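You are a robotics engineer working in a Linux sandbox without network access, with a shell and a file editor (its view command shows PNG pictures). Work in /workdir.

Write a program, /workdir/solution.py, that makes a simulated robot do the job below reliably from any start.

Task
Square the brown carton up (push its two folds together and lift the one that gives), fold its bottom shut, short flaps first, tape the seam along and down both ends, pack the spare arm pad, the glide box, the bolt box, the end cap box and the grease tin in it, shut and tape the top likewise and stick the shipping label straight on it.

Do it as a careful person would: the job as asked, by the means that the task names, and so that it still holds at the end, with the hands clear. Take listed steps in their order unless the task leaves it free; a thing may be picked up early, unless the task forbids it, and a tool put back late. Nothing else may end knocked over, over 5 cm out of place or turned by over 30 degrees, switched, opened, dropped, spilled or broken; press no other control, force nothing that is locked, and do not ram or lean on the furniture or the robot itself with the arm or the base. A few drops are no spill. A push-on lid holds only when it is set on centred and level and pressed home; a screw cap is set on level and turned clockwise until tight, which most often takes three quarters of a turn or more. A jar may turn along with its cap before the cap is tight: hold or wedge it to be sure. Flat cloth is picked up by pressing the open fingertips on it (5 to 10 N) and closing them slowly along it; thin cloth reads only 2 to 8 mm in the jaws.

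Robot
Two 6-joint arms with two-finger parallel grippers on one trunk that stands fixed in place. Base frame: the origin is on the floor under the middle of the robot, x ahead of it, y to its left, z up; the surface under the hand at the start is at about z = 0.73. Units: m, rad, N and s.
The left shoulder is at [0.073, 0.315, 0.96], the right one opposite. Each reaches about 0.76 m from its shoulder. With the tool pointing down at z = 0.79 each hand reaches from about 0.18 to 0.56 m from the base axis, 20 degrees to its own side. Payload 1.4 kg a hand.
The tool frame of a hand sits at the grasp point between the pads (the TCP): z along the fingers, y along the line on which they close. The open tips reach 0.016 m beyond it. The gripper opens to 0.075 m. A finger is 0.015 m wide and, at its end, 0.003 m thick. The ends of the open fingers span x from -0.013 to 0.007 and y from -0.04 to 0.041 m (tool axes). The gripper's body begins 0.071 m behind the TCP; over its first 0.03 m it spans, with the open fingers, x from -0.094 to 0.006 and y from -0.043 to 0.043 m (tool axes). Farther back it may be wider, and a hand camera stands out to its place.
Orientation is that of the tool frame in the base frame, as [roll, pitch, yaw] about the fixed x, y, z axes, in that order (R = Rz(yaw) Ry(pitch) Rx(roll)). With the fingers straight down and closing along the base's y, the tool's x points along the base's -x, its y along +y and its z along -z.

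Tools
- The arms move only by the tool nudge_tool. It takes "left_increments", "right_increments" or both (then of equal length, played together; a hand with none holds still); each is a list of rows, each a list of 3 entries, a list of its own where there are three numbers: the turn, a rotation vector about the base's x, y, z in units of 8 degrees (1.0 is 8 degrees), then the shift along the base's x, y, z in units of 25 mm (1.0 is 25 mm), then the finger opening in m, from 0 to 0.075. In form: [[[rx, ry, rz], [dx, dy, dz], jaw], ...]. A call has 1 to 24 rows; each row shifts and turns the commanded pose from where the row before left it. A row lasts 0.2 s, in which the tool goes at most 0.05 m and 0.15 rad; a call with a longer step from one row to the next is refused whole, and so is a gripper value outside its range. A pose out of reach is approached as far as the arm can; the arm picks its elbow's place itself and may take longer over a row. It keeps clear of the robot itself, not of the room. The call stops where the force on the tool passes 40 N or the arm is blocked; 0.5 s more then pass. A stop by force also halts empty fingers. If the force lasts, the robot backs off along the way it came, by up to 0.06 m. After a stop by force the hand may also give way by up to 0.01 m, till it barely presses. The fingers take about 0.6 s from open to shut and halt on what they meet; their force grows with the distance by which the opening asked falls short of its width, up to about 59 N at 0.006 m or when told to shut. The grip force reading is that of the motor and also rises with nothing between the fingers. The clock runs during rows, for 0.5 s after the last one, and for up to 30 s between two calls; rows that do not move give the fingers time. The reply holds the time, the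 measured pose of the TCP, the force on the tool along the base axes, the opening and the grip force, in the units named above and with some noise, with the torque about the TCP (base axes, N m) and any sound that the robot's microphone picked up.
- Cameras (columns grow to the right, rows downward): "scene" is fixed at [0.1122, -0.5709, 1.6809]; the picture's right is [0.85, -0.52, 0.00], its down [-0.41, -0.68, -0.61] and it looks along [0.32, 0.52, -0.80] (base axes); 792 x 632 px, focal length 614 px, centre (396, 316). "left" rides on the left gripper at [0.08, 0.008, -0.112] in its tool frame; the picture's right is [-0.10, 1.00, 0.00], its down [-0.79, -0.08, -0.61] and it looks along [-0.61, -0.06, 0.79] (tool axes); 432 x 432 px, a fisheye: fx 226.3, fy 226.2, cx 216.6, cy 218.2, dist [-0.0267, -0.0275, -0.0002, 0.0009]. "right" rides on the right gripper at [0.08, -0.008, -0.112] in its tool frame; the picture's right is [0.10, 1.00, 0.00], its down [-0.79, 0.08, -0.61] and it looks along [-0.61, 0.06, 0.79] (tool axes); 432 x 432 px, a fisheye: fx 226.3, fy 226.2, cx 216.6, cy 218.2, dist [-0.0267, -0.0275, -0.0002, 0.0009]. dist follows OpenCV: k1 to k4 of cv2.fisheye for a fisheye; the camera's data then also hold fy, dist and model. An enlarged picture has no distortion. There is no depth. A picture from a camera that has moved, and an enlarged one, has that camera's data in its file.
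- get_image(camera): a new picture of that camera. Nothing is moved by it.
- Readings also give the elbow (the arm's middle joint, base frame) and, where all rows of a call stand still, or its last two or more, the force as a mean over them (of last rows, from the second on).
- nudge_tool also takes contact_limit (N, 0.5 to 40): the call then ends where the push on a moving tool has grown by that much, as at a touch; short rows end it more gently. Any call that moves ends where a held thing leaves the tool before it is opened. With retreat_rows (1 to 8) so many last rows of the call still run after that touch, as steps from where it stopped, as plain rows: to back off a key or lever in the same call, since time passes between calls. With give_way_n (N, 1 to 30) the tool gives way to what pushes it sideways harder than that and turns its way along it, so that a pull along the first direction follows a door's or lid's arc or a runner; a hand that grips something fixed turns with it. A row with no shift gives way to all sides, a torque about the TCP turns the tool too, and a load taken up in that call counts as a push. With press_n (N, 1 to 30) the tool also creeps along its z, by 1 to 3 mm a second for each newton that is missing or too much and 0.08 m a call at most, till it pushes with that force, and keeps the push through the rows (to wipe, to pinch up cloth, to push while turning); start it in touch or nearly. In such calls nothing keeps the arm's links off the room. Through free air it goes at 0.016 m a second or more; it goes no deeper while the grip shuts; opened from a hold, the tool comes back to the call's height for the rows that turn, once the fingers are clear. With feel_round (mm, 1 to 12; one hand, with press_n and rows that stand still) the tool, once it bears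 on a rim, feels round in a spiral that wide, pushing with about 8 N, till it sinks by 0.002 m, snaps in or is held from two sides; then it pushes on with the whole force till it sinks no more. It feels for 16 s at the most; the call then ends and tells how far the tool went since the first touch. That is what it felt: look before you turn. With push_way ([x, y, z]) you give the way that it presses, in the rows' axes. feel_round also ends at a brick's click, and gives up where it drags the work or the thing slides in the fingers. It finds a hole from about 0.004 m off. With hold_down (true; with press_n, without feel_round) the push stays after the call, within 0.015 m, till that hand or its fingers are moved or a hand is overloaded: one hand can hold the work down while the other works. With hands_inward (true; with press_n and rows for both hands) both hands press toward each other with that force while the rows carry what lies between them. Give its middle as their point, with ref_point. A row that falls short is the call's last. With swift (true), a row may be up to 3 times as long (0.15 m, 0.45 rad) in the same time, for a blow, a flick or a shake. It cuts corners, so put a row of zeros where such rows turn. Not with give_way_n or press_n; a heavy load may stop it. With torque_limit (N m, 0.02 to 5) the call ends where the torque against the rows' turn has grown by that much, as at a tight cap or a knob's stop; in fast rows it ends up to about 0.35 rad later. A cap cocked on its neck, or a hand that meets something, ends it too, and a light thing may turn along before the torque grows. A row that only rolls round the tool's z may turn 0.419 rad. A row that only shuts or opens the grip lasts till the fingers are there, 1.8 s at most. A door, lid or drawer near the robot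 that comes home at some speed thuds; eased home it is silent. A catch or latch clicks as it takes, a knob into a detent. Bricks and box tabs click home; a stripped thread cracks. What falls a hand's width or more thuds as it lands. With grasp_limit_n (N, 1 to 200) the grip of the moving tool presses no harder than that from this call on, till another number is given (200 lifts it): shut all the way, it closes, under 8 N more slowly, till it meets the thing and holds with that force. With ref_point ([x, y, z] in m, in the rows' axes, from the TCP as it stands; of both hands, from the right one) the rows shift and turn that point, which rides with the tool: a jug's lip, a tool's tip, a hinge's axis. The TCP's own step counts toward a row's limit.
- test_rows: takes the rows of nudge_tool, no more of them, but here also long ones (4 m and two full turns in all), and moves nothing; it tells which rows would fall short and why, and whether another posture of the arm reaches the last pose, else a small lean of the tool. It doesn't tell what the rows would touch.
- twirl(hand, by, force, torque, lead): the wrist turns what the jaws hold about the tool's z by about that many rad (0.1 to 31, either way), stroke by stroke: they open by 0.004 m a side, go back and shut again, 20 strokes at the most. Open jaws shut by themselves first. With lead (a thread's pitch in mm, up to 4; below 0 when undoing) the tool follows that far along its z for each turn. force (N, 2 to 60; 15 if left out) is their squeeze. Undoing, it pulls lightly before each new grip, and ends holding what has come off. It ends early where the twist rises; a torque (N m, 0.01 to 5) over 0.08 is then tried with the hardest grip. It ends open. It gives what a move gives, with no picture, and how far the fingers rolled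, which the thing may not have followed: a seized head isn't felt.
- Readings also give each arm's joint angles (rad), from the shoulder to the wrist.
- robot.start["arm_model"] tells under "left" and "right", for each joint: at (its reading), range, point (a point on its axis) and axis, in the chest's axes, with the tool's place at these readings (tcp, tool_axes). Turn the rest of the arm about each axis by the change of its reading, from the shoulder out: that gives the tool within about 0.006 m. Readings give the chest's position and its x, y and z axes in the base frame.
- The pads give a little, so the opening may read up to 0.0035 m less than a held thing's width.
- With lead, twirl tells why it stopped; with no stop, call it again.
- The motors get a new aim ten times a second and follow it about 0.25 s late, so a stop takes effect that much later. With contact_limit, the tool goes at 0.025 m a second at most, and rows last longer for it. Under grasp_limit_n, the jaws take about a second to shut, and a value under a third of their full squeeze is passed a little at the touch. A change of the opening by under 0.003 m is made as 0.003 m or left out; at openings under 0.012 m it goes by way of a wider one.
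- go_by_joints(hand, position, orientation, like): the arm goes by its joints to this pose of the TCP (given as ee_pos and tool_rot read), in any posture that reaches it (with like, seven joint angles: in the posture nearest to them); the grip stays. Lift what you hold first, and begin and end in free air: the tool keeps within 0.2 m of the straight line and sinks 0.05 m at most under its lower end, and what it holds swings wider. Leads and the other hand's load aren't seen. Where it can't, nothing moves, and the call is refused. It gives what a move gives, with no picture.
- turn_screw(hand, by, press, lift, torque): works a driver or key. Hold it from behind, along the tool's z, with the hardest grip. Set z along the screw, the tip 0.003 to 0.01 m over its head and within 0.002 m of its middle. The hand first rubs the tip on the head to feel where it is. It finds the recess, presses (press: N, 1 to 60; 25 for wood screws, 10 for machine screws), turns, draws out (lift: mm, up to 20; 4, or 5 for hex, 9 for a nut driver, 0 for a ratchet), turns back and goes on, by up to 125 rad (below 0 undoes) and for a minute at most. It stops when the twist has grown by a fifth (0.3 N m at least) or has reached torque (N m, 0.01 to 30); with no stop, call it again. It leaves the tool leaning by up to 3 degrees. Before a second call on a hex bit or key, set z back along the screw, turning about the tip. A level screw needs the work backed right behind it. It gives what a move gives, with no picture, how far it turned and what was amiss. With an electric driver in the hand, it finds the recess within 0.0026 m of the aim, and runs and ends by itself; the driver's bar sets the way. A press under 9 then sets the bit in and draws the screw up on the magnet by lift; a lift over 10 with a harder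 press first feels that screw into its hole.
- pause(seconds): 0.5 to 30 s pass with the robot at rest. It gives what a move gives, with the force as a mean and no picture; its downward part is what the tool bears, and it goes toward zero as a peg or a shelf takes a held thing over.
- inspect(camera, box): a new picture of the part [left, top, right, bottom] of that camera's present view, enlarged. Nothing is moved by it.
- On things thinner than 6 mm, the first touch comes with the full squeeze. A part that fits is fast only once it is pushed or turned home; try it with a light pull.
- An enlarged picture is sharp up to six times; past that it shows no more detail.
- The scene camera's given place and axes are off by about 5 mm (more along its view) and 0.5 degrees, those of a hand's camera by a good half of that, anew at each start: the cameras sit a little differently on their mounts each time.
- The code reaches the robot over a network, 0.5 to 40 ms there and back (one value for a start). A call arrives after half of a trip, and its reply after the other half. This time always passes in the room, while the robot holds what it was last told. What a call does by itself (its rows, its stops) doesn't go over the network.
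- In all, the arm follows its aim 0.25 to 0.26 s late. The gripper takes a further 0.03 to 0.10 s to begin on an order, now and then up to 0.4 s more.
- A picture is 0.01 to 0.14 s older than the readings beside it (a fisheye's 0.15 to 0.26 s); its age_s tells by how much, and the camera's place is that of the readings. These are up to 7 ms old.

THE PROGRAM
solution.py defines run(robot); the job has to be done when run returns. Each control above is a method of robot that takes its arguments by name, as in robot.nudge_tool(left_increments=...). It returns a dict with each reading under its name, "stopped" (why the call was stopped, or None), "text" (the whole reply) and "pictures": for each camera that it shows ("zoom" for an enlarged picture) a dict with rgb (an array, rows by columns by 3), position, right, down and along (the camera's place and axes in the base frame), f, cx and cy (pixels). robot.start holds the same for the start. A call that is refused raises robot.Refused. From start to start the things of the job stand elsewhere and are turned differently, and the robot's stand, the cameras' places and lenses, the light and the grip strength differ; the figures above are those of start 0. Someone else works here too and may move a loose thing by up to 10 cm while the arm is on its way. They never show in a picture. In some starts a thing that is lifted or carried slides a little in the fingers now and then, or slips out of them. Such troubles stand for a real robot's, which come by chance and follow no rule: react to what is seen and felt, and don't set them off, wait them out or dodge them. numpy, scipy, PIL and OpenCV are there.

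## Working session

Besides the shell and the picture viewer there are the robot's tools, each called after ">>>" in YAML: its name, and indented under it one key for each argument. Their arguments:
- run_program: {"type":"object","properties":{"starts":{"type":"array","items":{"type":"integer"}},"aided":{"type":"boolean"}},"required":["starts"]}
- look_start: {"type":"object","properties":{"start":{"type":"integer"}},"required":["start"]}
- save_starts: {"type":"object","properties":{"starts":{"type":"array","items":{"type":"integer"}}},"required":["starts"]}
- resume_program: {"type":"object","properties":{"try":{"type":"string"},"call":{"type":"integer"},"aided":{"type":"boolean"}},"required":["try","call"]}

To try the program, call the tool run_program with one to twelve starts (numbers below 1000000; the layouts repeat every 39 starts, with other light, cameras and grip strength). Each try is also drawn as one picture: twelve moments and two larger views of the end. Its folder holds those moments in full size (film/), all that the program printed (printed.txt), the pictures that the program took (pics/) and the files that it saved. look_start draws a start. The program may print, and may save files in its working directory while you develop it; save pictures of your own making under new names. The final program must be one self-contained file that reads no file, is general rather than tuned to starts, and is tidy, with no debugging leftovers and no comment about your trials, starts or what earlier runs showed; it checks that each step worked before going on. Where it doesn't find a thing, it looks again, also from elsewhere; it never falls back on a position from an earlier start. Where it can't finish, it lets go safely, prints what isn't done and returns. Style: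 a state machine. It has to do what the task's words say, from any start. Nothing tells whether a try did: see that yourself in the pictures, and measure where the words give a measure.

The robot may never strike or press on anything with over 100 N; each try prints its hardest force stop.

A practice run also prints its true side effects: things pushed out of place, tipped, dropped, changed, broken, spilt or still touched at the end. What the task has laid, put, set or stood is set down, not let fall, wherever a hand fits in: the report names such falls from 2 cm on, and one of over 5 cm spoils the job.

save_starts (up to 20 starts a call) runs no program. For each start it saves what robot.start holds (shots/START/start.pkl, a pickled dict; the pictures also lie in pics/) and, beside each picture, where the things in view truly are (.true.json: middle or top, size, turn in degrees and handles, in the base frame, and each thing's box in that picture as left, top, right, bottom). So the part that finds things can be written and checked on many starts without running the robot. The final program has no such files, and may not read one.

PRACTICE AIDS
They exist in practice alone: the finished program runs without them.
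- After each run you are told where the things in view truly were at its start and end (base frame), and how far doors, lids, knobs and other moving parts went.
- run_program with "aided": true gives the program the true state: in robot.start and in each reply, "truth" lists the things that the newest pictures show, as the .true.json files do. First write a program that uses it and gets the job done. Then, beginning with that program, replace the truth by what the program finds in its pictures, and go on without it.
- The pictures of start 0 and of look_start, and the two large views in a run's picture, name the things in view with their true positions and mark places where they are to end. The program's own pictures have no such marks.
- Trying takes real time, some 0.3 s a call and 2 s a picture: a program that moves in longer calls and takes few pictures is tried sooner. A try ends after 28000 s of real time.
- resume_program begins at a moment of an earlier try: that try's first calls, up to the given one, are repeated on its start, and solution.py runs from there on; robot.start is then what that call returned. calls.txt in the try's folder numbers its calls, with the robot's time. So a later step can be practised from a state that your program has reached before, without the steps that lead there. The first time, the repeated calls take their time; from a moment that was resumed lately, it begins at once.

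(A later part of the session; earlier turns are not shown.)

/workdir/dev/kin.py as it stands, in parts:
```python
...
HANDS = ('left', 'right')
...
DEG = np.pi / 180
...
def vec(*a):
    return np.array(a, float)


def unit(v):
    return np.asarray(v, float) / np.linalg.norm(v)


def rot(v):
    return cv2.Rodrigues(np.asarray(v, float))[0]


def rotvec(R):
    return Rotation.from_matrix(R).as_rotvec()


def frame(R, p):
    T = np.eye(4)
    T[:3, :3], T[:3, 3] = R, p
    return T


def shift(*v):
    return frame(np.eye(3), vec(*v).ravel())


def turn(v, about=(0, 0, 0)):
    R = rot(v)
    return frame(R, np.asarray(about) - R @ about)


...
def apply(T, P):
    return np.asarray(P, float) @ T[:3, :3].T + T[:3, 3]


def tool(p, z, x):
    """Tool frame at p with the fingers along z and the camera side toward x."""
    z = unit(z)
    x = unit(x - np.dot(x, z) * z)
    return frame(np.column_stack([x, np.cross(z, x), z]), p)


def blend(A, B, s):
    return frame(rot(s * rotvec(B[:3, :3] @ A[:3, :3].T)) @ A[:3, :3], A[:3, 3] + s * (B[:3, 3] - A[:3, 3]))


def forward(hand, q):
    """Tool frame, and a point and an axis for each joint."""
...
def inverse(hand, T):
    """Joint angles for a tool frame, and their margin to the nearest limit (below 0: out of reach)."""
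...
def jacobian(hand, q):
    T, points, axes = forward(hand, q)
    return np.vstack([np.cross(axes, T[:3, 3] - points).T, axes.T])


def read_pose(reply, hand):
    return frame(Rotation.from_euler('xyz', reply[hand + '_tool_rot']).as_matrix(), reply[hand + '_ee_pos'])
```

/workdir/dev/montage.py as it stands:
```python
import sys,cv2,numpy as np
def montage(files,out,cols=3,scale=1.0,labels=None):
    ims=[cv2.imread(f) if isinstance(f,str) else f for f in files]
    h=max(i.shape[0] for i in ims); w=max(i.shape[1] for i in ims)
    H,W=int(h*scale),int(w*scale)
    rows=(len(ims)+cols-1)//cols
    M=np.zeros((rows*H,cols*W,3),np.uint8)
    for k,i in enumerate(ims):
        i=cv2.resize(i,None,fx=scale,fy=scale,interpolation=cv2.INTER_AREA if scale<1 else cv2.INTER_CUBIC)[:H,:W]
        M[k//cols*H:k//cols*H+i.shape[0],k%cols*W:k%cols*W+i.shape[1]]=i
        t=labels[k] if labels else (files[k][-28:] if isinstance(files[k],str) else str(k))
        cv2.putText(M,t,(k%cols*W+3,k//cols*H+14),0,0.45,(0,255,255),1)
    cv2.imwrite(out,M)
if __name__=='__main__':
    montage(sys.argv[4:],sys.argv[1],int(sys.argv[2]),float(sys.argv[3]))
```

```bash
cd /workdir; cat > dev/rig0.py <<'E'
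import pickle, time
np.set_printoptions(precision=3,suppress=True,linewidth=170)
LOG=open('log.txt','w')
def log(*a):
    print(*a,file=LOG); LOG.flush()

def project(cam,P):
    P=np.atleast_2d(P)-cam['position']
    x,y,z=P@cam['right'],P@cam['down'],P@cam['along']
    if cam.get('model')=='fisheye':
        r=np.hypot(x,y)+1e-12; t=np.arctan2(r,z); k=cam['dist']
        d=t*(1+k[0]*t**2+k[1]*t**4+k[2]*t**6+k[3]*t**8)
        return np.column_stack([cam['cx']+cam['f']*d*x/r,cam['cy']+cam['fy']*d*y/r])
    return np.column_stack([cam['cx']+cam['f']*x/z,cam['cy']+cam['f']*y/z])

class Rig:
    def __init__(s,robot,state=None):
        s.robot=robot; s.last=robot.start; s.n=0; s.T={}; s.hist=[]; s.k=0; s.marks={}
        if state: s.__dict__.update(state)
        else:
            s.cmd={h:read_pose(s.last,h) for h in HANDS}
            s.jaw={h:0.075 for h in HANDS}
            s.scene={k:v for k,v in robot.start['pictures']['scene'].items() if k!='rgb'}
            s.size=robot.start['pictures']['scene']['rgb'].shape[:2]
            s.take(robot.start)
    def mark(s,name,**kw):
        s.call('pause',seconds=0.5)
        st=dict(cmd={h:s.cmd[h].copy() for h in HANDS},jaw=dict(s.jaw),scene=s.scene,size=s.size,T=dict(s.T),n=s.n,**kw)
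        s.marks[name]=pickle.loads(pickle.dumps(st)); pickle.dump(s.marks,open('marks.pkl','wb')); log('MARK',name,'call',s.n)
    def take(s,r):
        for t in r.get('truth') or []: s.T[t['name']]=dict(t,at=s.n)
    def call(s,name,**kw):
        s.n+=1
        r=getattr(s.robot,name)(**kw)
        if 'left_ee_pos' in r: s.last=r
        if name in('get_image','inspect'): s.take(r)
        odd={k:v for k,v in r.items() if not(k.startswith('left_') or k.startswith('right_') or k.startswith('chest') or 'joints allow' in k or 'times; it' in k or k in('text','clock','pictures','truth','taken')) and v is not None}
        if odd: log('   !',s.n,name,str(odd)[:330])
        return r
    def pose(s,h): return read_pose(s.last,h)
    def force(s,h): return np.array(s.last.get(h+'_mean force',s.last[h+'_contact_force']))
    def say(s,tag,hands=HANDS):
        for h in hands:
            T=s.pose(h); C=s.cmd[h]
            log(f'{s.n:3d} {tag:10s}{h[0]} p',T[:3,3],'dp',((T-C)[:3,3]*1000).round(0),'dr',(rotvec(T[:3,:3]@C[:3,:3].T)/DEG).round(1),'F',s.force(h).round(1),'jaw %.4f %.0f'%(s.last[h+'_opening'],s.last[h+'_finger_force']))
    def rows(s,paths,jaws=None,**kw):
        n=max(len(p) for p in paths.values()); r=None
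        for i in range(0,n,24):
            args={}; ends={}
            for h,p in paths.items():
                prev=s.cmd[h]; rows=[]
                for k in range(i,min(n,i+24)):
                    T=p[min(k,len(p)-1)]
                    j=(jaws or {}).get(h,s.jaw[h]); j=j[min(k,len(j)-1)] if np.ndim(j) else j
                    rows.append([(rotvec(T[:3,:3]@prev[:3,:3].T)/(8*DEG)).tolist(),((T-prev)[:3,3]/0.025).tolist(),float(j)]); prev=T
                    if inverse(h,T)[1]<0: log('   unreachable',h,k,inverse(h,T)[0])
                args[h+'_increments']=rows; ends[h]=prev,j
            r=s.call('nudge_tool',**args,**kw)
            for h in paths: s.cmd[h],s.jaw[h]=ends[h]
            s.hist.append((dict(s.cmd),{k:v for k,v in r.items() if k not in('text','truth')})); pickle.dump(s.hist,open('hist.pkl','wb'))
            if r['stopped'] or any('out of reach' in k for k in r):
                for h in paths: s.cmd[h]=s.pose(h)
                if r['stopped']: break
        return r
    def move(s,step=0.03,ang=0.12,jaws=None,kw={},**goals):
        """goals: hand -> pose or list of way poses (same count)"""
        goals={h:(g if isinstance(g,list) else [g]) for h,g in goals.items()}
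        paths={h:[] for h in goals}; prev={h:s.cmd[h] for h in goals}
        for k in range(max(len(g) for g in goals.values())):
            nxt={h:g[min(k,len(g)-1)] for h,g in goals.items()}
            n=max(1,*[int(np.ceil(max(np.linalg.norm((nxt[h]-prev[h])[:3,3])/step,np.linalg.norm(rotvec(nxt[h][:3,:3]@prev[h][:3,:3].T))/ang)-1e-6)) for h in goals])
            for h in goals: paths[h]+=[blend(prev[h],nxt[h],(i+1)/n) for i in range(n)]
            prev=nxt
        return s.rows(paths,jaws,**kw)
    def swing(s,jaws=None,**goals):
        """joint-space move"""
        qs={h:[inverse(h,s.cmd[h])[0]]+[inverse(h,t)[0] for t in (g if isinstance(g,list) else [g])] for h,g in goals.items()}
        W={h:[forward(h,a+(b-a)*u)[0] for a,b in zip(q,q[1:]) for u in np.linspace(0,1,201)[1:]] for h,q in qs.items()}
        paths={}
        for h,w in W.items():
            p=[]; prev=s.cmd[h]
            for a,b in zip(w,w[1:]):
                if np.linalg.norm((b-prev)[:3,3])>0.04 or np.linalg.norm(rotvec(b[:3,:3]@prev[:3,:3].T))>0.14: p.append(a); prev=a
            paths[h]=p+[w[-1]]
        return s.rows(paths,jaws)
    def grip(s,n=4,kw={},**jaws):
        return s.rows({h:[s.cmd[h]]*n for h in jaws},jaws,**kw)
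    def snap(s,name,at=None,r=0.25,cam='scene'):
        if cam!='scene' or at is None:
            rep=s.call('get_image',camera=cam); p=rep['pictures'][cam]
        else:
            c=project(s.scene,at)[0]; h=s.scene['f']*r/((at-s.scene['position'])@s.scene['along']); H,W=s.size
            w=min(h*W/H,W/2); h=min(h,H/2); x=np.clip(c[0],w,W-w); y=np.clip(c[1],h,H-h)
            rep=s.call('inspect',camera='scene',box=[int(x-w),int(y-h),int(x+w),int(y+h)]); p=rep['pictures']['zoom']
        s.k+=1; f=f's{s.k:02d}_{name}'
        cv2.imwrite(f+'.png',p['rgb'][:,:,::-1])
        pickle.dump(dict(cam={k:v for k,v in p.items() if k!='rgb'},truth=rep.get('truth'),last={k:v for k,v in s.last.items() if k not in('pictures','truth')},cmd=dict(s.cmd)),open(f+'.pkl','wb'))
        if rep.get('truth'):
            log('    snap',f,' '.join('%s=%.0f'%(''.join(w[0] for w in t['name'].split()[2:]),t['now']) for t in sorted(rep['truth'],key=lambda t:t['name']) if 'now' in t),*[(t['name'][-6:],t.get('centre',t.get('top')),t['yaw'],t.get('tilt')) for t in rep['truth'] if t['name'] in('brown carton','brown carton inside')])
        return p
E
cat > dev/mk.py <<'E'
"""mk.py exp.py [run mark]: build solution.py for an experiment"""
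import sys,pickle,base64,os
d=os.path.dirname(os.path.abspath(__file__))
src=open(d+'/kin.py').read()+'\n'+open(d+'/rig0.py').read()+'\nSTATE=None\n'
if len(sys.argv)>2:
    import glob
    run=glob.glob(d+'/../runs/%s*'%sys.argv[2])[0]
    st=pickle.load(open(run+'/marks.pkl','rb'))[sys.argv[3]]
    src+='import base64\nSTATE=pickle.loads(base64.b64decode(%r))\n'%base64.b64encode(pickle.dumps(st))
    print('resume',os.path.basename(run),'call',st['n'])
src+=open(sys.argv[1]).read()
compile(src,'solution.py','exec')
open(d+'/../solution.py','w').write(src)
E
cat > dev/v <<'E'
#!/bin/bash
# v cols scale [glob] : montage of last run's snaps + log
R=$(ls -d /workdir/runs/* | tail -1); [ -n "$RUN" ] && R=$(ls -d /workdir/runs/$RUN*| head -1)
cd $R; echo $R; [ -z "$Q" ] && cat log.txt | cut -c1-260
python3 /workdir/dev/montage.py /workdir/view/m.png ${1:-3} ${2:-0.5} $(eval ls ${3:-s*.png})
E
chmod +x dev/v
cat > dev/e1.py <<'E'
def run(robot):
    g=Rig(robot,STATE)
    t=g.T['brown carton inside']; a=(t['yaw']+90)*DEG
    C=frame(rot(Z*a),vec(*t['top'][:2],0.73))@shift(0.045,0,0)   # front wall centre; x along the tube, y left
    mid=apply(C,[0,-0.06,0.08])
    def P(y,z,side,tilt): # side=+1 left; tilt inward
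        return C@tool([0,y,z],[0,-side*np.sin(tilt*DEG),-np.cos(tilt*DEG)],[0,-side,0])
    def Q(y,z,side,tilt): # closing along y
        return C@tool([0,y,z],[0,-side*np.sin(tilt*DEG),-np.cos(tilt*DEG)],[-1,0,0])
    g.swing(left=Q(0.16,0.12,1,25),right=Q(-0.32,0.12,-1,25),jaws=dict(left=0,right=0))
    g.say('above'); g.snap('above',mid,0.3); g.snap('l',cam='left'); g.snap('r',cam='right')
    g.move(left=Q(0.15,0.03,1,25),right=Q(-0.315,0.04,-1,25)); g.say('near')
    g.snap('near',mid,0.3)
    g.move(left=Q(0.15,0.0,1,25),kw=dict(contact_limit=5)); g.say('touch')
    g.snap('touch',apply(C,[0,0.15,0.05]),0.1)
    g.grip(left=0); g.say('still')
    g.move(left=g.cmd['left']@shift(0,0,-0.03)); g.say('up')
    g.mark('a',C=C)
E
python3 dev/mk.py dev/e1.py
```

```text
(no output)
```

>>> run_program:
  starts: [5]
  aided: true

```text
start 5: the program ran to its end; ended at 9 s after 11 calls; force stops 0; side effects: none; picture: runs/004_start5/film.png
truly, at the start (base frame, m): brown carton middle [0.44, 0.025, 0.732], turned -90.0 degrees; spare arm pad middle [0.52, 0.318, 0.754], turned 90.0 degrees; brown carton inside top [0.395, 0.025, 0.818], turned -90.0 degrees; glide box middle [0.73, 0.278, 0.761], turned 90.0 degrees; bolt box middle [0.635, 0.273, 0.757], turned 90.0 degrees; end cap box middle [0.73, 0.373, 0.759], turned 180.0 degrees; grease tin middle [0.625, 0.368, 0.757], turned 90.0 degrees; shipping label middle [0.535, -0.515, 0.817], turned -90.0 degrees; brown carton back bottom flap middle [0.346, -0.145, 0.742], turned to 0.0 degrees (shut 90.0, open 0.0); brown carton front bottom flap middle [0.346, 0.025, 0.732], turned to 0.0 degrees (shut 90.0, open 0.0); brown carton back wall middle [0.44, -0.145, 0.742],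 turned to 178.0 degrees (shut 90.0, open 0.0); brown carton left bottom flap middle [0.35, 0.06, 0.739], turned to 0.0 degrees (shut 90.0, open 0.0); brown carton left wall middle [0.44, 0.06, 0.739], turned to 2.0 degrees (shut 90.0, open 0.0); brown carton back top flap middle [0.534, -0.145, 0.742], turned to 0.0 degrees (shut 90.0, open 0.0); brown carton front top flap middle [0.534, 0.025, 0.732], turned to 0.0 degrees (shut 90.0, open 0.0); brown carton left top flap middle [0.53, 0.06, 0.739], turned to 0.0 degrees (shut 90.0, open 0.0)
truly, at the end (base frame, m): brown carton middle [0.44, 0.025, 0.732], turned -90.0 degrees; spare arm pad middle [0.52, 0.318, 0.754], turned 90.0 degrees; brown carton inside top [0.395, 0.025, 0.818], turned -90.0 degrees; glide box middle [0.73, 0.278, 0.761], turned 90.0 degrees; bolt box middle [0.635, 0.273, 0.757], turned 90.0 degrees; end cap box middle [0.73, 0.373, 0.759], turned 180.0 degrees; grease tin middle [0.625, 0.368, 0.757], turned 90.0 degrees; shipping label middle [0.535, -0.515, 0.817], turned -90.0 degrees; red tape gun middle [0.513, -0.36, 0.771], turned 0.0 degrees; brown carton right wall middle [0.44, -0.18, 0.735], turned to 2.0 degrees (shut 90.0, open 0.0); brown carton left wall middle [0.44, 0.06, 0.739], turned to 2.0 degrees (shut 90.0, open 0.0); brown carton right bottom flap middle [0.35, -0.18, 0.735], turned to -0.0 degrees (shut 90.0, open 0.0); brown carton left top flap middle [0.53, 0.06, 0.739], turned to 0.0 degrees (shut 90.0, open 0.0); brown carton back wall middle [0.44, -0.145, 0.742], turned to 178.0 degrees (shut 90.0, open 0.0); brown carton left bottom flap middle [0.35, 0.06, 0.739], turned to 0.0 degrees (shut 90.0, open 0.0); packing board middle [0.52, -0.445, 0.736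], turned -90.0 degrees
truly, parts that move: brown carton back bottom flap turns from 90 (shut) to 0 (open) degrees: 0 at the start, 0 to 0 on the way, 0 at the end; brown carton front bottom flap turns from 90 (shut) to 0 (open) degrees: 0 at the start, 0 to 0 on the way, 0 at the end; brown carton back wall turns from 90 (shut) to 0 (open) degrees: 178 at the start, 178 to 178 on the way, 178 at the end; brown carton left bottom flap turns from 90 (shut) to 0 (open) degrees: 0 at the start, 0 to 0 on the way, 0 at the end; brown carton left wall turns from 90 (shut) to 0 (open) degrees: 2 at the start, 2 to 2 on the way, 2 at the end; brown carton back top flap turns from 90 (shut) to 0 (open) degrees: 0 at the start, 0 to 0 on the way, 0 at the end; brown carton front top flap turns from 90 (shut) to 0 (open) degrees: 0 at the start, 0 to 0 on the way, 0 at the end; brown carton left top flap turns from 90 (shut) to 0 (open) degrees: 0 at the start, 0 to 0 on the way, 0 at the end
```

```bash
cd /workdir; dev/v 3 0.65
```

```text
/workdir/runs/004_start5
  1 above     l p [0.431 0.192 0.851] dp [-9.  7.  1.] dr [ 1.5  0.5 -1.4] F [-8.9  0.1  0.1] jaw 0.0000 39
  1 above     r p [ 0.437 -0.298  0.859] dp [-3. -3.  8.] dr [-1.3  0.7 -0.8] F [-5.3  1.2  1.4] jaw 0.0000 36
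    snap s01_above bbf=0 btf=0 bw=178 lbf=0 ltf=0 lw=2 ('carton', [0.44, 0.025, 0.732], -90.0, 0) ('inside', [0.395, 0.025, 0.818], -90.0, None)
    snap s02_l bbf=0 btf=0 bw=178 lbf=0 ltf=0 lw=2 ('carton', [0.44, 0.025, 0.732], -90.0, 0) ('inside', [0.395, 0.025, 0.818], -90.0, None)
    snap s03_r bw=178 lbf=0 ltf=0 lw=2 rbf=-0 rw=2 ('carton', [0.44, 0.025, 0.732], -90.0, 0) ('inside', [0.395, 0.025, 0.818], -90.0, None)
  5 near      l p [0.443 0.179 0.77 ] dp [ 3.  4. 10.] dr [ 0.9 -0.7 -0.4] F [1.  0.7 2.5] jaw 0.0000 40
  5 near      r p [ 0.441 -0.296  0.782] dp [ 1. -6. 12.] dr [-1.3  0.1 -0.4] F [ 0.4 -1.   3.2] jaw 0.0000 36
    snap s04_near bw=178 lbf=0 ltf=0 lw=2 rbf=-0 rw=2 ('carton', [0.44, 0.025, 0.732], -90.0, 0) ('inside', [0.395, 0.025, 0.818], -90.0, None)
  7 touch     l p [0.447 0.179 0.747] dp [ 7.  4. 17.] dr [ 0.8 -1.4 -0.3] F [0.8 2.3 5.8] jaw 0.0000 40
  7 touch     r p [ 0.443 -0.296  0.781] dp [ 3. -6. 11.] dr [-1.2 -0.5 -0.4] F [-1.  -0.6  3.1] jaw 0.0000 36
    snap s05_touch bw=178 lbf=0 ltf=0 lw=2 rbf=-0 rw=2 ('carton', [0.44, 0.025, 0.732], -90.0, 0) ('inside', [0.395, 0.025, 0.818], -90.0, None)
  9 still     l p [0.447 0.179 0.747] dp [ 7.  4. 17.] dr [ 0.8 -1.4 -0.3] F [-0.3  1.7  6.8] jaw 0.0000 39
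  9 still     r p [ 0.443 -0.295  0.781] dp [ 3. -5. 11.] dr [-1.2 -0.5 -0.4] F [-1.4 -0.5  2.9] jaw 0.0000 36
 10 up        l p [0.444 0.186 0.747] dp [  4.  -1. -10.] dr [ 0.6 -0.3  0.5] F [ 7.6 -0.3 -3.3] jaw 0.0000 40
 10 up        r p [ 0.443 -0.295  0.781] dp [ 3. -5. 11.] dr [-1.2 -0.5 -0.4] F [-1.7 -0.4  2.8] jaw 0.0000 36
MARK a call 11
```

View /workdir/view/m.png

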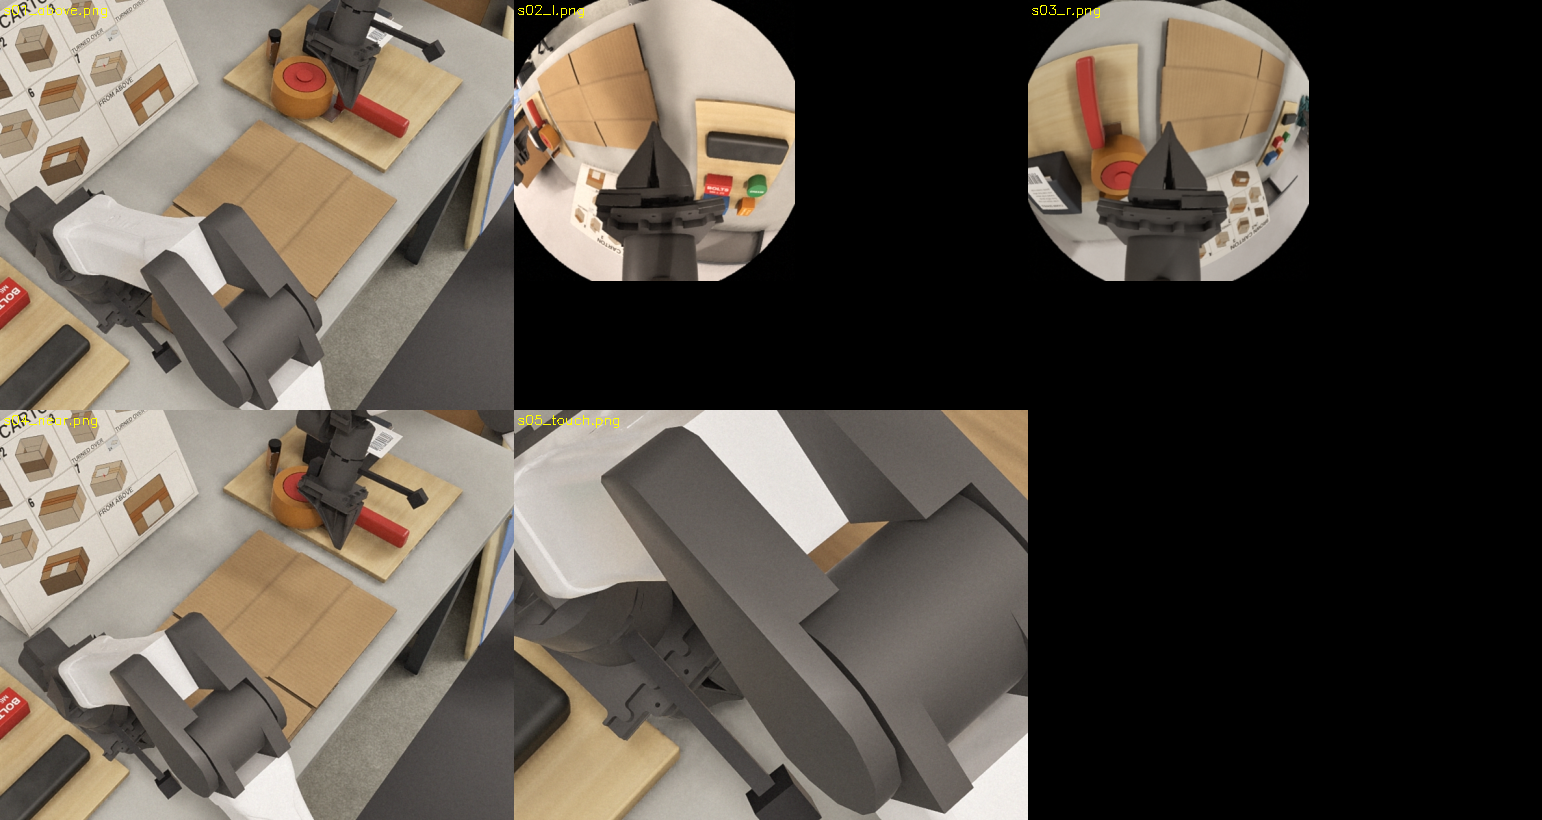

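```bash
cd /workdir; cat > dev/e2.py <<'E'
def run(robot):
    g=Rig(robot,STATE)
    rng=np.random.default_rng(1)
    for i in range(24):
        G={}
        for h,sd in (('left',1),('right',-1)):
            while True:
                p=vec(rng.uniform(0.3,0.52),sd*rng.uniform(0.14,0.3),rng.uniform(0.88,1.0))
                aim=vec(0.42,-0.05,0.73)+rng.normal(0,0.06,3)*[1,1,0]
                z=unit(unit(aim-p)+vec(0,0,-rng.uniform(0,2)))
                T=tool(p,z,-X)@turn(Z*rng.uniform(-1.3,1.3))
                q,m=inverse(h,T)
                if m>0.12: break
            G[h]=T
        g.swing(**G); g.grip(n=3,left=0.075,right=0.075); g.say('rnd')
        g.snap('l',cam='left'); g.snap('r',cam='right')
        if i%3==0:
            G={h:forward(h,inverse(h,G[h])[0]+rng.normal(0,0.03,6))[0] for h in HANDS}
            g.swing(**G); g.grip(n=3,left=0.075,right=0.075); g.say('small')
    g.snap('end')
E
python3 dev/mk.py dev/e2.py
```

```text
(no output)
```

>>> run_program:
  starts: [5]
  aided: true

```text
start 5: the program ran to its end; ended at 106 s after 113 calls; force stops 0; side effects: none; picture: runs/005_start5/film.png
truly, at the start (base frame, m): brown carton middle [0.44, 0.025, 0.732], turned -90.0 degrees; spare arm pad middle [0.52, 0.318, 0.754], turned 90.0 degrees; brown carton inside top [0.395, 0.025, 0.818], turned -90.0 degrees; glide box middle [0.73, 0.278, 0.761], turned 90.0 degrees; bolt box middle [0.635, 0.273, 0.757], turned 90.0 degrees; end cap box middle [0.73, 0.373, 0.759], turned 180.0 degrees; grease tin middle [0.625, 0.368, 0.757], turned 90.0 degrees; shipping label middle [0.535, -0.515, 0.817], turned -90.0 degrees; brown carton back bottom flap middle [0.346, -0.145, 0.742], turned to 0.0 degrees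 (shut 90.0, open 0.0); brown carton front bottom flap middle [0.346, 0.025, 0.732], turned to 0.0 degrees (shut 90.0, open 0.0); brown carton back wall middle [0.44, -0.145, 0.742], turned to 178.0 degrees (shut 90.0, open 0.0); brown carton left bottom flap middle [0.35, 0.06, 0.739], turned to 0.0 degrees (shut 90.0, open 0.0); brown carton left wall middle [0.44, 0.06, 0.739], turned to 2.0 degrees (shut 90.0, open 0.0); brown carton back top flap middle [0.534, -0.145, 0.742], turned to 0.0 degrees (shut 90.0, open 0.0); brown carton front top flap middle [0.534, 0.025, 0.732], turned to 0.0 degrees (shut 90.0, open 0.0); brown carton left top flap middle [0.53, 0.06, 0.739], turned to 0.0 degrees (shut 90.0, open 0.0)
truly, at the end (base frame, m): brown carton middle [0.44, 0.025, 0.732], turned -90.0 degrees; spare arm pad middle [0.52, 0.318, 0.754], turned 90.0 degrees; brown carton inside top [0.395, 0.025, 0.818], turned -90.0 degrees; glide box middle [0.73, 0.278, 0.761], turned 90.0 degrees; bolt box middle [0.635, 0.273, 0.757], turned 90.0 degrees; end cap box middle [0.73, 0.373, 0.759], turned 180.0 degrees; grease tin middle [0.625, 0.368, 0.757], turned 90.0 degrees; shipping label middle [0.535, -0.515, 0.817], turned -90.0 degrees; brown carton back bottom flap middle [0.346, -0.145, 0.742], turned to 0.0 degrees (shut 90.0, open 0.0); brown carton back wall middle [0.44, -0.145, 0.742], turned to 178.0 degrees (shut 90.0, open 0.0); brown carton left wall middle [0.44, 0.06, 0.739], turned to 2.0 degrees (shut 90.0, open 0.0); brown carton left bottom flap middle [0.35, 0.06, 0.739], turned to 0.0 degrees (shut 90.0, open 0.0); brown carton left top flap middle [0.53, 0.06, 0.739], turned to 0.0 degrees (shut 90.0, open 0.0); brown carton front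 bottom flap middle [0.346, 0.025, 0.732], turned to 0.0 degrees (shut 90.0, open 0.0); brown carton back top flap middle [0.534, -0.145, 0.742], turned to 0.0 degrees (shut 90.0, open 0.0); brown carton front top flap middle [0.534, 0.025, 0.732], turned to 0.0 degrees (shut 90.0, open 0.0)
truly, parts that move: brown carton back bottom flap turns from 90 (shut) to 0 (open) degrees: 0 at the start, 0 to 0 on the way, 0 at the end; brown carton front bottom flap turns from 90 (shut) to 0 (open) degrees: 0 at the start, 0 to 0 on the way, 0 at the end; brown carton back wall turns from 90 (shut) to 0 (open) degrees: 178 at the start, 178 to 178 on the way, 178 at the end; brown carton left bottom flap turns from 90 (shut) to 0 (open) degrees: 0 at the start, 0 to 0 on the way, 0 at the end; brown carton left wall turns from 90 (shut) to 0 (open) degrees: 2 at the start, 2 to 2 on the way, 2 at the end; brown carton back top flap turns from 90 (shut) to 0 (open) degrees: 0 at the start, 0 to 0 on the way, 0 at the end; brown carton front top flap turns from 90 (shut) to 0 (open) degrees: 0 at the start, 0 to 0 on the way, 0 at the end; brown carton left top flap turns from 90 (shut) to 0 (open) degrees: 0 at the start, 0 to 0 on the way, 0 at the end
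```

```bash
cd /workdir/dev; cat > fit1.py <<'E'
from kin import *
import pickle,sys,glob
np.set_printoptions(precision=3,suppress=True,linewidth=170)
H=pickle.load(open(glob.glob('../runs/%s*'%sys.argv[1])[0]+'/hist.pkl','rb'))
for h in HANDS:
    D=[];Tq=[];M=[];prev=None;Q=[]
    for cmd,r in H:
        if h+'_mean force' not in r: continue
        q=inverse(h,read_pose(r,h))[0]; qc=inverse(h,cmd[h])[0]
        w=np.r_[r[h+'_mean force'],r[h+'_ft_torque']]
        D.append(qc-q);Tq.append(-jacobian(h,q).T@w);M.append(qc-(prev if prev is not None else q));prev=q;Q.append(q)
    D,Tq,M=map(np.array,(D,Tq,M))
    for j in range(6):
        k=np.polyfit(D[:,j],Tq[:,j],1); res=Tq[:,j]-np.polyval(k,D[:,j])
        big=np.abs(M[:,j])>0.08
        print(h,j,'kp',k,'res',res.std().round(3),'| fwd %.4f+-%.4f'%(D[big&(M[:,j]>0),j].mean(),D[big&(M[:,j]>0),j].std()),'back %.4f+-%.4f'%(D[big&(M[:,j]<0),j].mean(),D[big&(M[:,j]<0),j].std()))
    if h=='left':
        for d,m in list(zip(D,M))[:14]: print(m,d)
E
python3 fit1.py 005; grep '!' ../runs/005*/log.txt | head -5
```

```text
left 0 kp [39.775  0.11 ] res 0.803 | fwd 0.0041+-0.0016 back -0.0070+-0.0021
left 1 kp [-22.161  -0.258] res 0.477 | fwd 0.0191+-0.0029 back -0.0226+-0.0029
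left 2 kp [116.351   0.105] res 0.592 | fwd 0.0152+-0.0046 back -0.0197+-0.0031
left 3 kp [-48.175  -0.185] res 1.193 | fwd 0.0163+-0.0030 back -0.0143+-0.0032
left 4 kp [ 5.367 -0.086] res 0.167 | fwd 0.0210+-0.0028 back -0.0205+-0.0023
left 5 kp [10.477 -0.012] res 0.169 | fwd 0.0130+-0.0022 back -0.0138+-0.0029
[ 0.003  0.019 -0.014 -0.015 -0.026 -0.013] [ 0.003  0.019 -0.014 -0.015 -0.026 -0.013]
[ 0.004  0.01  -0.037 -0.023 -0.025 -0.021] [ 0.002  0.012 -0.025 -0.011 -0.022 -0.014]
[-0.016 -0.709  0.681 -0.294 -0.141  1.157] [-0.008 -0.016  0.016 -0.018 -0.017  0.013]
[-0.023  0.23  -0.044 -0.109  0.061 -1.106] [-0.002  0.018 -0.022 -0.015  0.016 -0.01 ]
[ 0.14   0.627 -0.772  0.335 -0.092 -0.964] [ 0.004  0.023 -0.022  0.022 -0.023 -0.012]
[ 0.014  0.003  0.004  0.018 -0.003  0.024] [ 0.003  0.006 -0.002  0.015 -0.003  0.012]
[-0.17  -0.541  0.432 -0.039  0.086  0.884] [-0.004 -0.025  0.024 -0.015  0.018  0.015]
[-0.023  0.285 -0.204 -0.019  0.085 -0.114] [-0.006  0.019 -0.023 -0.011  0.02  -0.013]
[ 0.077 -0.301  0.22  -0.018 -0.228  1.413] [ 0.006 -0.023  0.015 -0.003 -0.021  0.015]
[ 0.011 -0.074  0.04  -0.021 -0.057  0.034] [ 0.004 -0.02   0.018 -0.019 -0.02   0.009]
[-0.471  0.144  0.027 -0.359  0.29  -0.702] [-0.006  0.018  0.008 -0.009  0.027 -0.019]
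[ 0.416 -0.197  0.786 -0.95  -0.565 -1.223] [ 0.004 -0.024  0.017 -0.018 -0.019 -0.012]
[-0.396  0.148 -0.775  1.042  0.615  0.617] [-0.01   0.016 -0.022  0.018  0.023  0.008]
[-0.024  0.008 -0.007 -0.01   0.036  0.014] [-0.011  0.007 -0.006 -0.009  0.024  0.012]
right 0 kp [31.293 -0.052] res 0.457 | fwd 0.0067+-0.0026 back -0.0057+-0.0035
right 1 kp [-20.425  -0.223] res 0.508 | fwd 0.0216+-0.0046 back -0.0223+-0.0076
right 2 kp [120.374   0.081] res 0.736 | fwd 0.0137+-0.0028 back -0.0187+-0.0057
right 3 kp [-48.844  -0.34 ] res 1.084 | fwd 0.0173+-0.0029 back -0.0209+-0.0039
right 4 kp [1.387 0.076] res 0.163 | fwd 0.0193+-0.0010 back -0.0199+-0.0012
right 5 kp [ 1.789 -0.034] res 0.149 | fwd 0.0159+-0.0020 back -0.0129+-0.0034
```

```bash
cd /workdir/dev; cat > fit2.py <<'E'
from kin import *
import pickle,sys,glob
from scipy.optimize import least_squares
np.set_printoptions(precision=3,suppress=True,linewidth=170)
H=pickle.load(open(glob.glob('../runs/%s*'%sys.argv[1])[0]+'/hist.pkl','rb'))
for h in HANDS:
    S=[]
    for cmd,r in H:
        if h+'_mean force' not in r: continue
        q=inverse(h,read_pose(r,h))[0]; qc=inverse(h,cmd[h])[0]
        S.append((qc-q,jacobian(h,q),np.r_[r[h+'_mean force'],r[h+'_ft_torque']]))
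    def model(x,mode):
        out=[]
        for d,J,w in S:
            tau=x[:6]*d
            if mode==0: F=-np.linalg.pinv(J[:3].T)@tau
            elif mode==1: F=-np.linalg.solve(J.T,tau)[:3]
            elif mode==2:
                W=np.r_[1,x[6:11]]; F=-np.linalg.pinv(J[:3].T*W[:,None])@(tau*W)
            out.append(F-w[:3])
        return np.ravel(out)
    for mode in range(3):
        r=least_squares(model,np.r_[80,80,80,10,10,10,1,1,1,1,1.],args=(mode,)); print(h,mode,r.x,r.fun.std())
    for mode in (1,):
        r=least_squares(model,np.r_[80,80,80,10,10,10,1,1,1,1,1.],args=(mode,))
        for d,J,w in S[2:7]: print(-np.linalg.solve(J.T,r.x[:6]*d),w)
E
python3 fit2.py 005
```

```text
left 0 [ 25.992  16.784 180.516  -5.993 -10.888 -53.625   1.      1.      1.      1.      1.   ] 1.7385764318621395
left 1 [28.536 40.924 35.459  2.815  8.421  6.246  1.     1.     1.     1.     1.   ] 1.0011964940367906
left 2 [ 25.158  41.426 114.863  -0.634  -4.725  -1.115   0.949 377.816   1.086   3.024   4.638] 1.3846593475303428
[ 4.305  1.794  1.689 -0.134  1.162 -0.259] [5.08 2.08 2.16 0.02 0.13 0.07]
[-5.759 -0.826 -0.891 -0.03  -1.277  0.472] [-6.42 -0.17 -0.85 -0.11  0.05 -0.09]
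[-9.52  -3.455 -1.273  0.712 -1.917  1.364] [-6.66 -2.72 -0.49  0.13 -0.06 -0.09]
[-1.478 -0.979 -0.031  0.205 -0.339  0.325] [-0.44 -1.12  0.23  0.05 -0.03  0.06]
[ 7.726  1.678  2.694 -0.27   1.703 -0.687] [ 6.76  1.92  2.01 -0.15  0.08  0.06]
right 0 [ 42.509  19.311 195.719   1.423   4.312  36.576   1.      1.      1.      1.      1.   ] 1.7449078313250963
right 1 [33.454 45.963 29.817  9.413  4.336  2.266  1.     1.     1.     1.     1.   ] 1.0112276260556226
right 2 [ 110.683   42.386  119.881    2.998    0.597    3.422    1.573 1506.625    1.834    2.874    6.028] 1.51126559516594
[ 3.07   2.169  1.405 -0.592  0.932  0.123] [ 5.45  2.17  1.94 -0.12  0.09 -0.07]
[-5.68  -2.851 -2.052  0.825 -1.405 -0.301] [-7.46 -4.02 -2.99  0.11 -0.03  0.08]
[ 6.568  2.624  0.962 -0.677  1.848 -0.099] [7.95 2.94 0.69 0.06 0.18 0.1 ]
[ 1.687 -0.117 -3.066  0.147  0.224  0.034] [ 0.86 -0.48 -3.58  0.19 -0.03  0.01]
[ 6.863  0.635 -0.429 -0.222  1.548  0.594] [ 7.34  1.46  0.15 -0.1  -0.03 -0.11]
```

```bash
cd /workdir/dev; cat >> fit2.py <<'E'
print('----')
for h in HANDS:
    S=[]
    for cmd,r in H:
        if h+'_mean force' not in r: continue
        q=inverse(h,read_pose(r,h))[0]; qc=inverse(h,cmd[h])[0]
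        S.append((qc-q,jacobian(h,q),np.r_[r[h+'_mean force'],r[h+'_ft_torque']]))
    def model(x,mode):
        out=[]
        for d,J,w in S:
            tau=x[:6]*d; W=np.ones(6) if mode==0 else np.r_[1,x[8:13]]
            A=J.T*W[:,None]
            F=-np.linalg.solve(A.T@A+np.diag([x[6]**2]*3+[x[7]**2]*3),A.T@(tau*W))
            out.append((F-w)*[1,1,1,10,10,10])
        return np.array(out)
    for mode in range(2):
        r=least_squares(lambda x:model(x,mode).ravel(),np.r_[80,80,80,10,10,10,0.01,1,1,1,1,1,1.]); print(h,mode,r.x,model(r.x,mode).std(0))
E
python3 fit2.py 005 | sed -n '/----/,$p'
```

```text
----
left 0 [ 69.256  59.006 264.807   0.878  35.375  51.052   0.242   2.593   1.      1.      1.      1.      1.   ] [2.171 1.526 0.813 0.543 0.819 0.547]
left 1 [57448.489    79.371   114.573    24.976    38.626    45.24     12.223   109.634    46.203 27860.667    45.184    28.453    45.37 ] [1.672 0.905 0.75  0.746 0.857 0.367]
right 0 [ 72.809  41.831 238.118  -4.697  30.222  37.257  -0.189   2.632   1.      1.      1.      1.      1.   ] [2.425 1.221 0.97  0.491 0.762 0.632]
right 1 [ 682.474   95.527  117.523   11.217   31.675 1552.627   -1.011   10.998    3.723 1176.988   -4.179    3.202    0.643] [1.846 0.916 1.077 0.684 0.82  0.513]
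```

```bash
cd /workdir/dev; cat > ov.py <<'E'
from kin import *
import pickle,sys,glob,json,os
from montage import montage
np.set_printoptions(precision=3,suppress=True,linewidth=170)
src=open(os.path.dirname(os.path.abspath(__file__))+'/rig0.py').read()
exec(src[src.index('def project'):src.index('class Rig')])
def load(run,name):
    f=glob.glob('/workdir/runs/%s*/%s*.pkl'%(run,name))[0]
    d=pickle.load(open(f,'rb')); d['bgr']=cv2.imread(f[:-4]+'.png'); d['cam']['rgb']=d['bgr'][:,:,::-1]; return d
def poly(im,cam,P,col=(0,255,0),k=1,closed=True):
    P=np.array(P,float); Q=np.vstack([P,P[:1]]) if closed else P
    S=np.vstack([np.linspace(a,b,12) for a,b in zip(Q,Q[1:])])
    if ((S-cam['position'])@cam['along']).min()<0.005: return
    uv=(project(cam,S)+0.5)*k-0.5
    cv2.polylines(im,[np.round(uv*16).astype(np.int32)],False,col,1,cv2.LINE_AA,4)
def rect(c,size,yaw,z):
    R=rot(Z*yaw*DEG); return [vec(c[0],c[1],z)+R@[a*size[0]/2,b*size[1]/2,0] for a,b in((1,1),(1,-1),(-1,-1),(-1,1))]
E
python3 - <<'E'
from ov import *
ims=[]
for n in ('s03','s04','s09','s10','s21','s22'):
    d=load('005',n); k=1.2; im=cv2.resize(d['bgr'],None,fx=k,fy=k)
    poly(im,d['cam'],rect((0.44,-0.06),(0.273,0.41),0,0.741),k=k)
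    poly(im,d['cam'],rect((0.52,-0.445),(0.34,0.28),0,0.742),k=k)
    poly(im,d['cam'],rect((0.615,0.32),(0.34,0.2),0,0.742),k=k)
    ims.append(im)
montage(ims,'../view/m.png',3,1)
E
```

```text
(no output)
```

View /workdir/view/m.png

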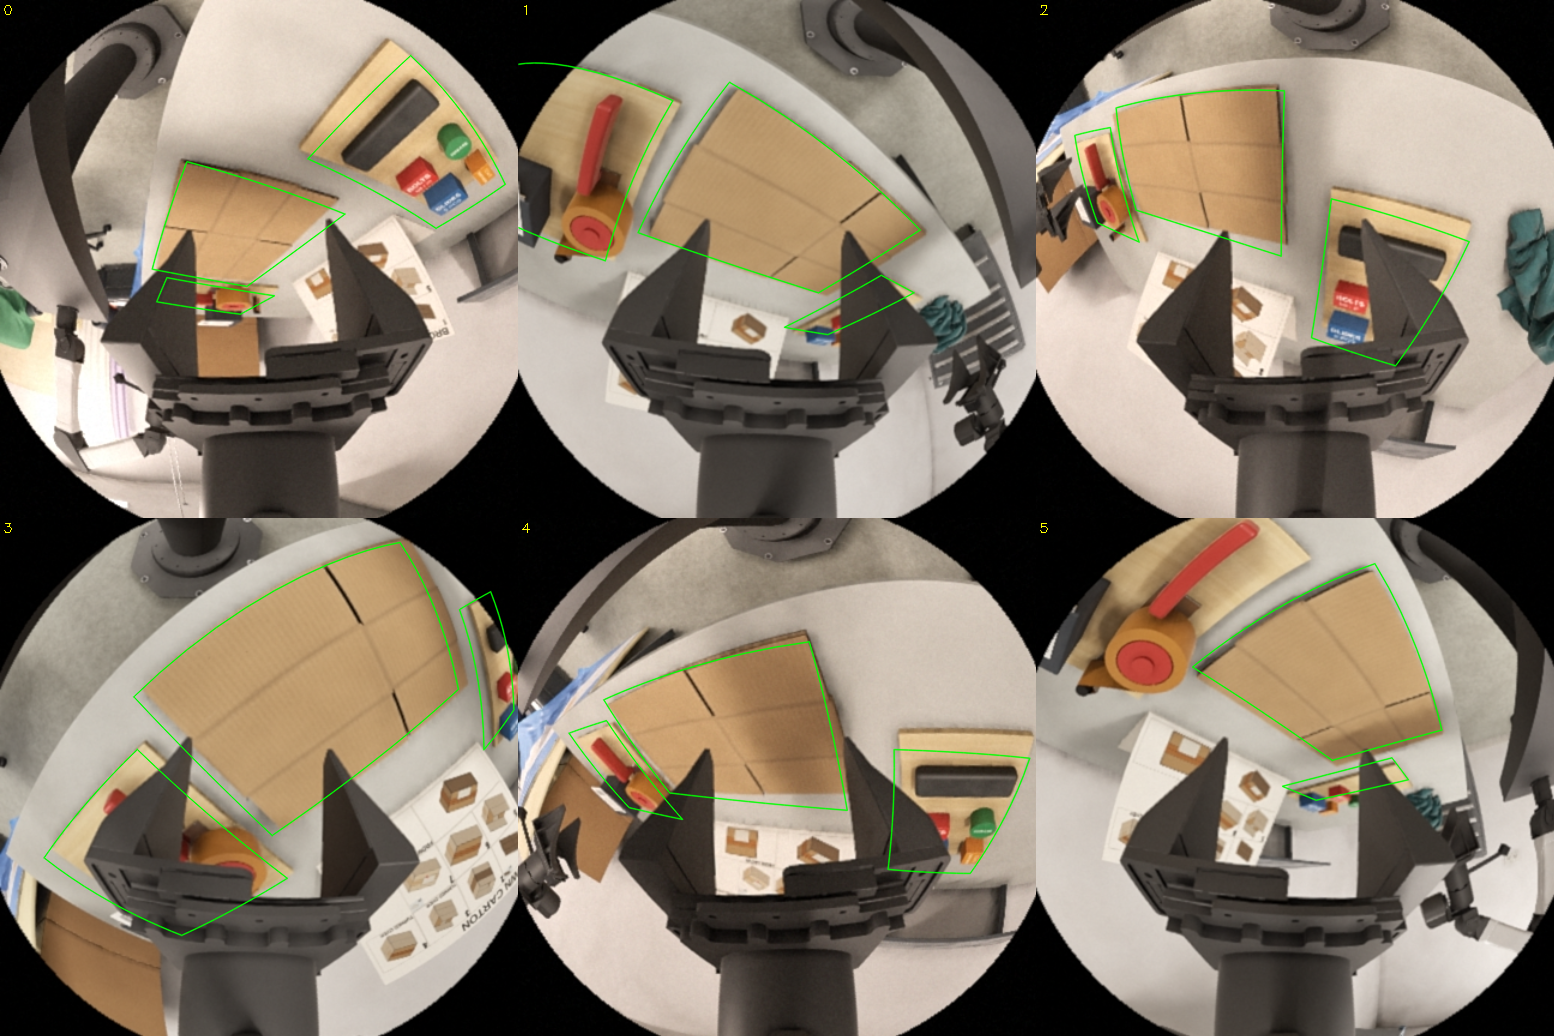

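```bash
cd /workdir; python3 - <<'E'
s=open('dev/rig0.py').read()
a=s.index("    def say("); b=s.index("    def move(")
s=s[:a]+'''    def say(s,tag,hands=HANDS):
        for h in hands:
            T=s.pose(h); C=s.goal[h]
            log(f'{s.n:3d} {tag:8s}{h[0]} p',T[:3,3],'dp',((T-C)[:3,3]*1000).round(0).astype(int),'dr',(rotvec(T[:3,:3]@C[:3,:3].T)/DEG).round(1),'F',s.force(h).round(0).astype(int),'dq',((inverse(h,T)[0]-inverse(h,C)[0])*1000).round(0).astype(int),'jaw %.4f %.0f'%(s.last[h+'_opening'],s.last[h+'_finger_force']))
    def rows(s,paths,jaws=None,**kw):
        n=max(len(p) for p in paths.values()); plan={h:[] for h in paths}
        q={h:inverse(h,s.goal[h])[0] for h in paths}; prev={h:s.cmd[h] for h in paths}; lead={h:s.lead[h].copy() for h in paths}
        for k in range(n):
            nxt={}
            for h,p in paths.items():
                T=p[min(k,len(p)-1)]; qn,m=inverse(h,T)
                if m<0: log('   unreachable',h,k,qn)
                lead[h]=np.clip(lead[h]+(qn-q[h])/0.004,-1,1); q[h]=qn
                j=(jaws or {}).get(h,s.jaw[h]); j=j[min(k,len(j)-1)] if np.ndim(j) else j
                nxt[h]=forward(h,np.clip(qn+lead[h]*FRICTION+s.bias[h],JOINT_LOW+0.004,JOINT_HIGH-0.004))[0],j,T,lead[h].copy()
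            m=max(1,*[int(np.ceil(max(np.linalg.norm((nxt[h][0]-prev[h])[:3,3])/0.049,np.linalg.norm(rotvec(nxt[h][0][:3,:3]@prev[h][:3,:3].T))/0.148))) for h in paths])
            for h in paths:
                plan[h]+=[(blend(prev[h],nxt[h][0],(i+1)/m),)+nxt[h][1:] for i in range(m)]; prev[h]=nxt[h][0]
        n=len(plan[h]); size=int(np.ceil(n/np.ceil(n/24)))
        for i in range(0,n,size):
            args={}
            for h,p in plan.items():
                rows=[]
                for T,j,goal,ld in p[i:i+size]:
                    rows.append([(rotvec(T[:3,:3]@s.cmd[h][:3,:3].T)/(8*DEG)).tolist(),((T-s.cmd[h])[:3,3]/0.025).tolist(),float(j)])
                    s.cmd[h],s.jaw[h],s.goal[h],s.lead[h]=T,j,goal,ld
                args[h+'_increments']=rows
            r=s.call('nudge_tool',**args,**kw)
            s.hist.append((dict(s.cmd),{k:v for k,v in r.items() if k not in('text','truth')})); pickle.dump(s.hist,open('hist.pkl','wb'))
            if r['stopped']:
                for h in paths: s.cmd[h]=s.goal[h]=s.pose(h); s.lead[h]=np.zeros(6); s.bias[h]=np.zeros(6)
                break
        return r
    def settle(s,*hands,tol=0.004,n=2):
        for _ in range(n):
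            todo={}
            for h in hands:
                e=inverse(h,s.goal[h])[0]-inverse(h,s.pose(h))[0]; off=np.abs(e)>tol
                if off.any():
                    same=off&(np.sign(e)*s.lead[h]>0.5)
                    s.bias[h]=s.bias[h]+np.where(off,np.where(same,1,0.7)*e,0)
                    s.lead[h]=np.where(off,np.sign(e),s.lead[h]); todo[h]=[s.goal[h]]*2
            if not todo: return
            s.rows(todo)
'''+s[b:]
s=s.replace("prev={h:s.cmd[h] for h in goals}","prev={h:s.goal[h] for h in goals}").replace("qs={h:[inverse(h,s.cmd[h])[0]]","qs={h:[inverse(h,s.goal[h])[0]]").replace("p=[]; prev=s.cmd[h]","p=[]; prev=s.goal[h]").replace("{h:[s.cmd[h]]*n for h in jaws}","{h:[s.goal[h]]*n for h in jaws}")
s=s.replace("            s.jaw={h:0.075 for h in HANDS}\n","            s.jaw={h:0.075 for h in HANDS}; s.goal=dict(s.cmd); s.lead={h:np.zeros(6) for h in HANDS}; s.bias={h:np.zeros(6) for h in HANDS}\n")
s=s.replace("jaw=dict(s.jaw),scene","jaw=dict(s.jaw),goal=s.goal,lead=s.lead,bias=s.bias,scene")
s=s.replace("class Rig:","FRICTION=vec(0.006,0.021,0.0165,0.017,0.02,0.014)\nclass Rig:")
open('dev/rig0.py','w').write(s)
E
cat > dev/e3.py <<'E'
def run(robot):
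    g=Rig(robot,STATE)
    g.swing(left=tool([0.25,0.55,0.98],-Z,-X))
    for name,ax,jaw in (('side',1,0.0),('front',0,0.075),('front',0,0.0)):
        p=vec(0.42,-0.1,0.95); v=unit(p-g.scene['position']); best=None
        a=unit(np.cross(v,Z)); b=np.cross(v,a)
        for th in np.arange(0,360,5)*DEG:
            z=a*np.cos(th)+b*np.sin(th)
            for sg in (1,-1):
                T=tool(p,z,sg*v if ax==0 else sg*np.cross(v,z)); m=inverse('right',T)[1]
                if z[2]<0.3 and (best is None or m>best[0]): best=m,T
        log(best[0])
        g.swing(right=best[1],jaws=dict(right=jaw)); g.say('a',['right']); g.settle('right'); g.say('b',['right'])
        g.snap(name,apply(best[1],[-0.01,0,-0.09]),0.14)
    # what the command is after a stop
    T=tool([0.4,-0.2,0.8],-Z,-X); g.swing(right=T@shift(0,0,-0.1)); g.move(right=T); g.say('above',['right'])
    g.move(right=T@shift(0,0,0.1),kw=dict(contact_limit=6)); g.say('stop',['right'])
    g.grip(right=0); g.say('still',['right'])
    g.move(right=T); g.say('back',['right'])
    r=g.call('go_by_joints',hand='right',position=list(T[:3,3]),orientation=list(Rotation.from_matrix(T[:3,:3]).as_euler('xyz')));g.cmd['right']=T; g.lead['right']*=0; g.say('gbj',['right'])
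    g.move(right=T@shift(0,0,-0.05)); g.say('up',['right'])
    g.move(right=T); g.say('back',['right'])
    for d in (0.04,0.05,0.06,0.07,0.08):
        g.move(right=T@shift(0,0,d),step=0.01); g.say('press',['right'])
    g.move(right=T); g.say('back',['right'])
E
python3 dev/mk.py dev/e3.py
```

```text
(no output)
```

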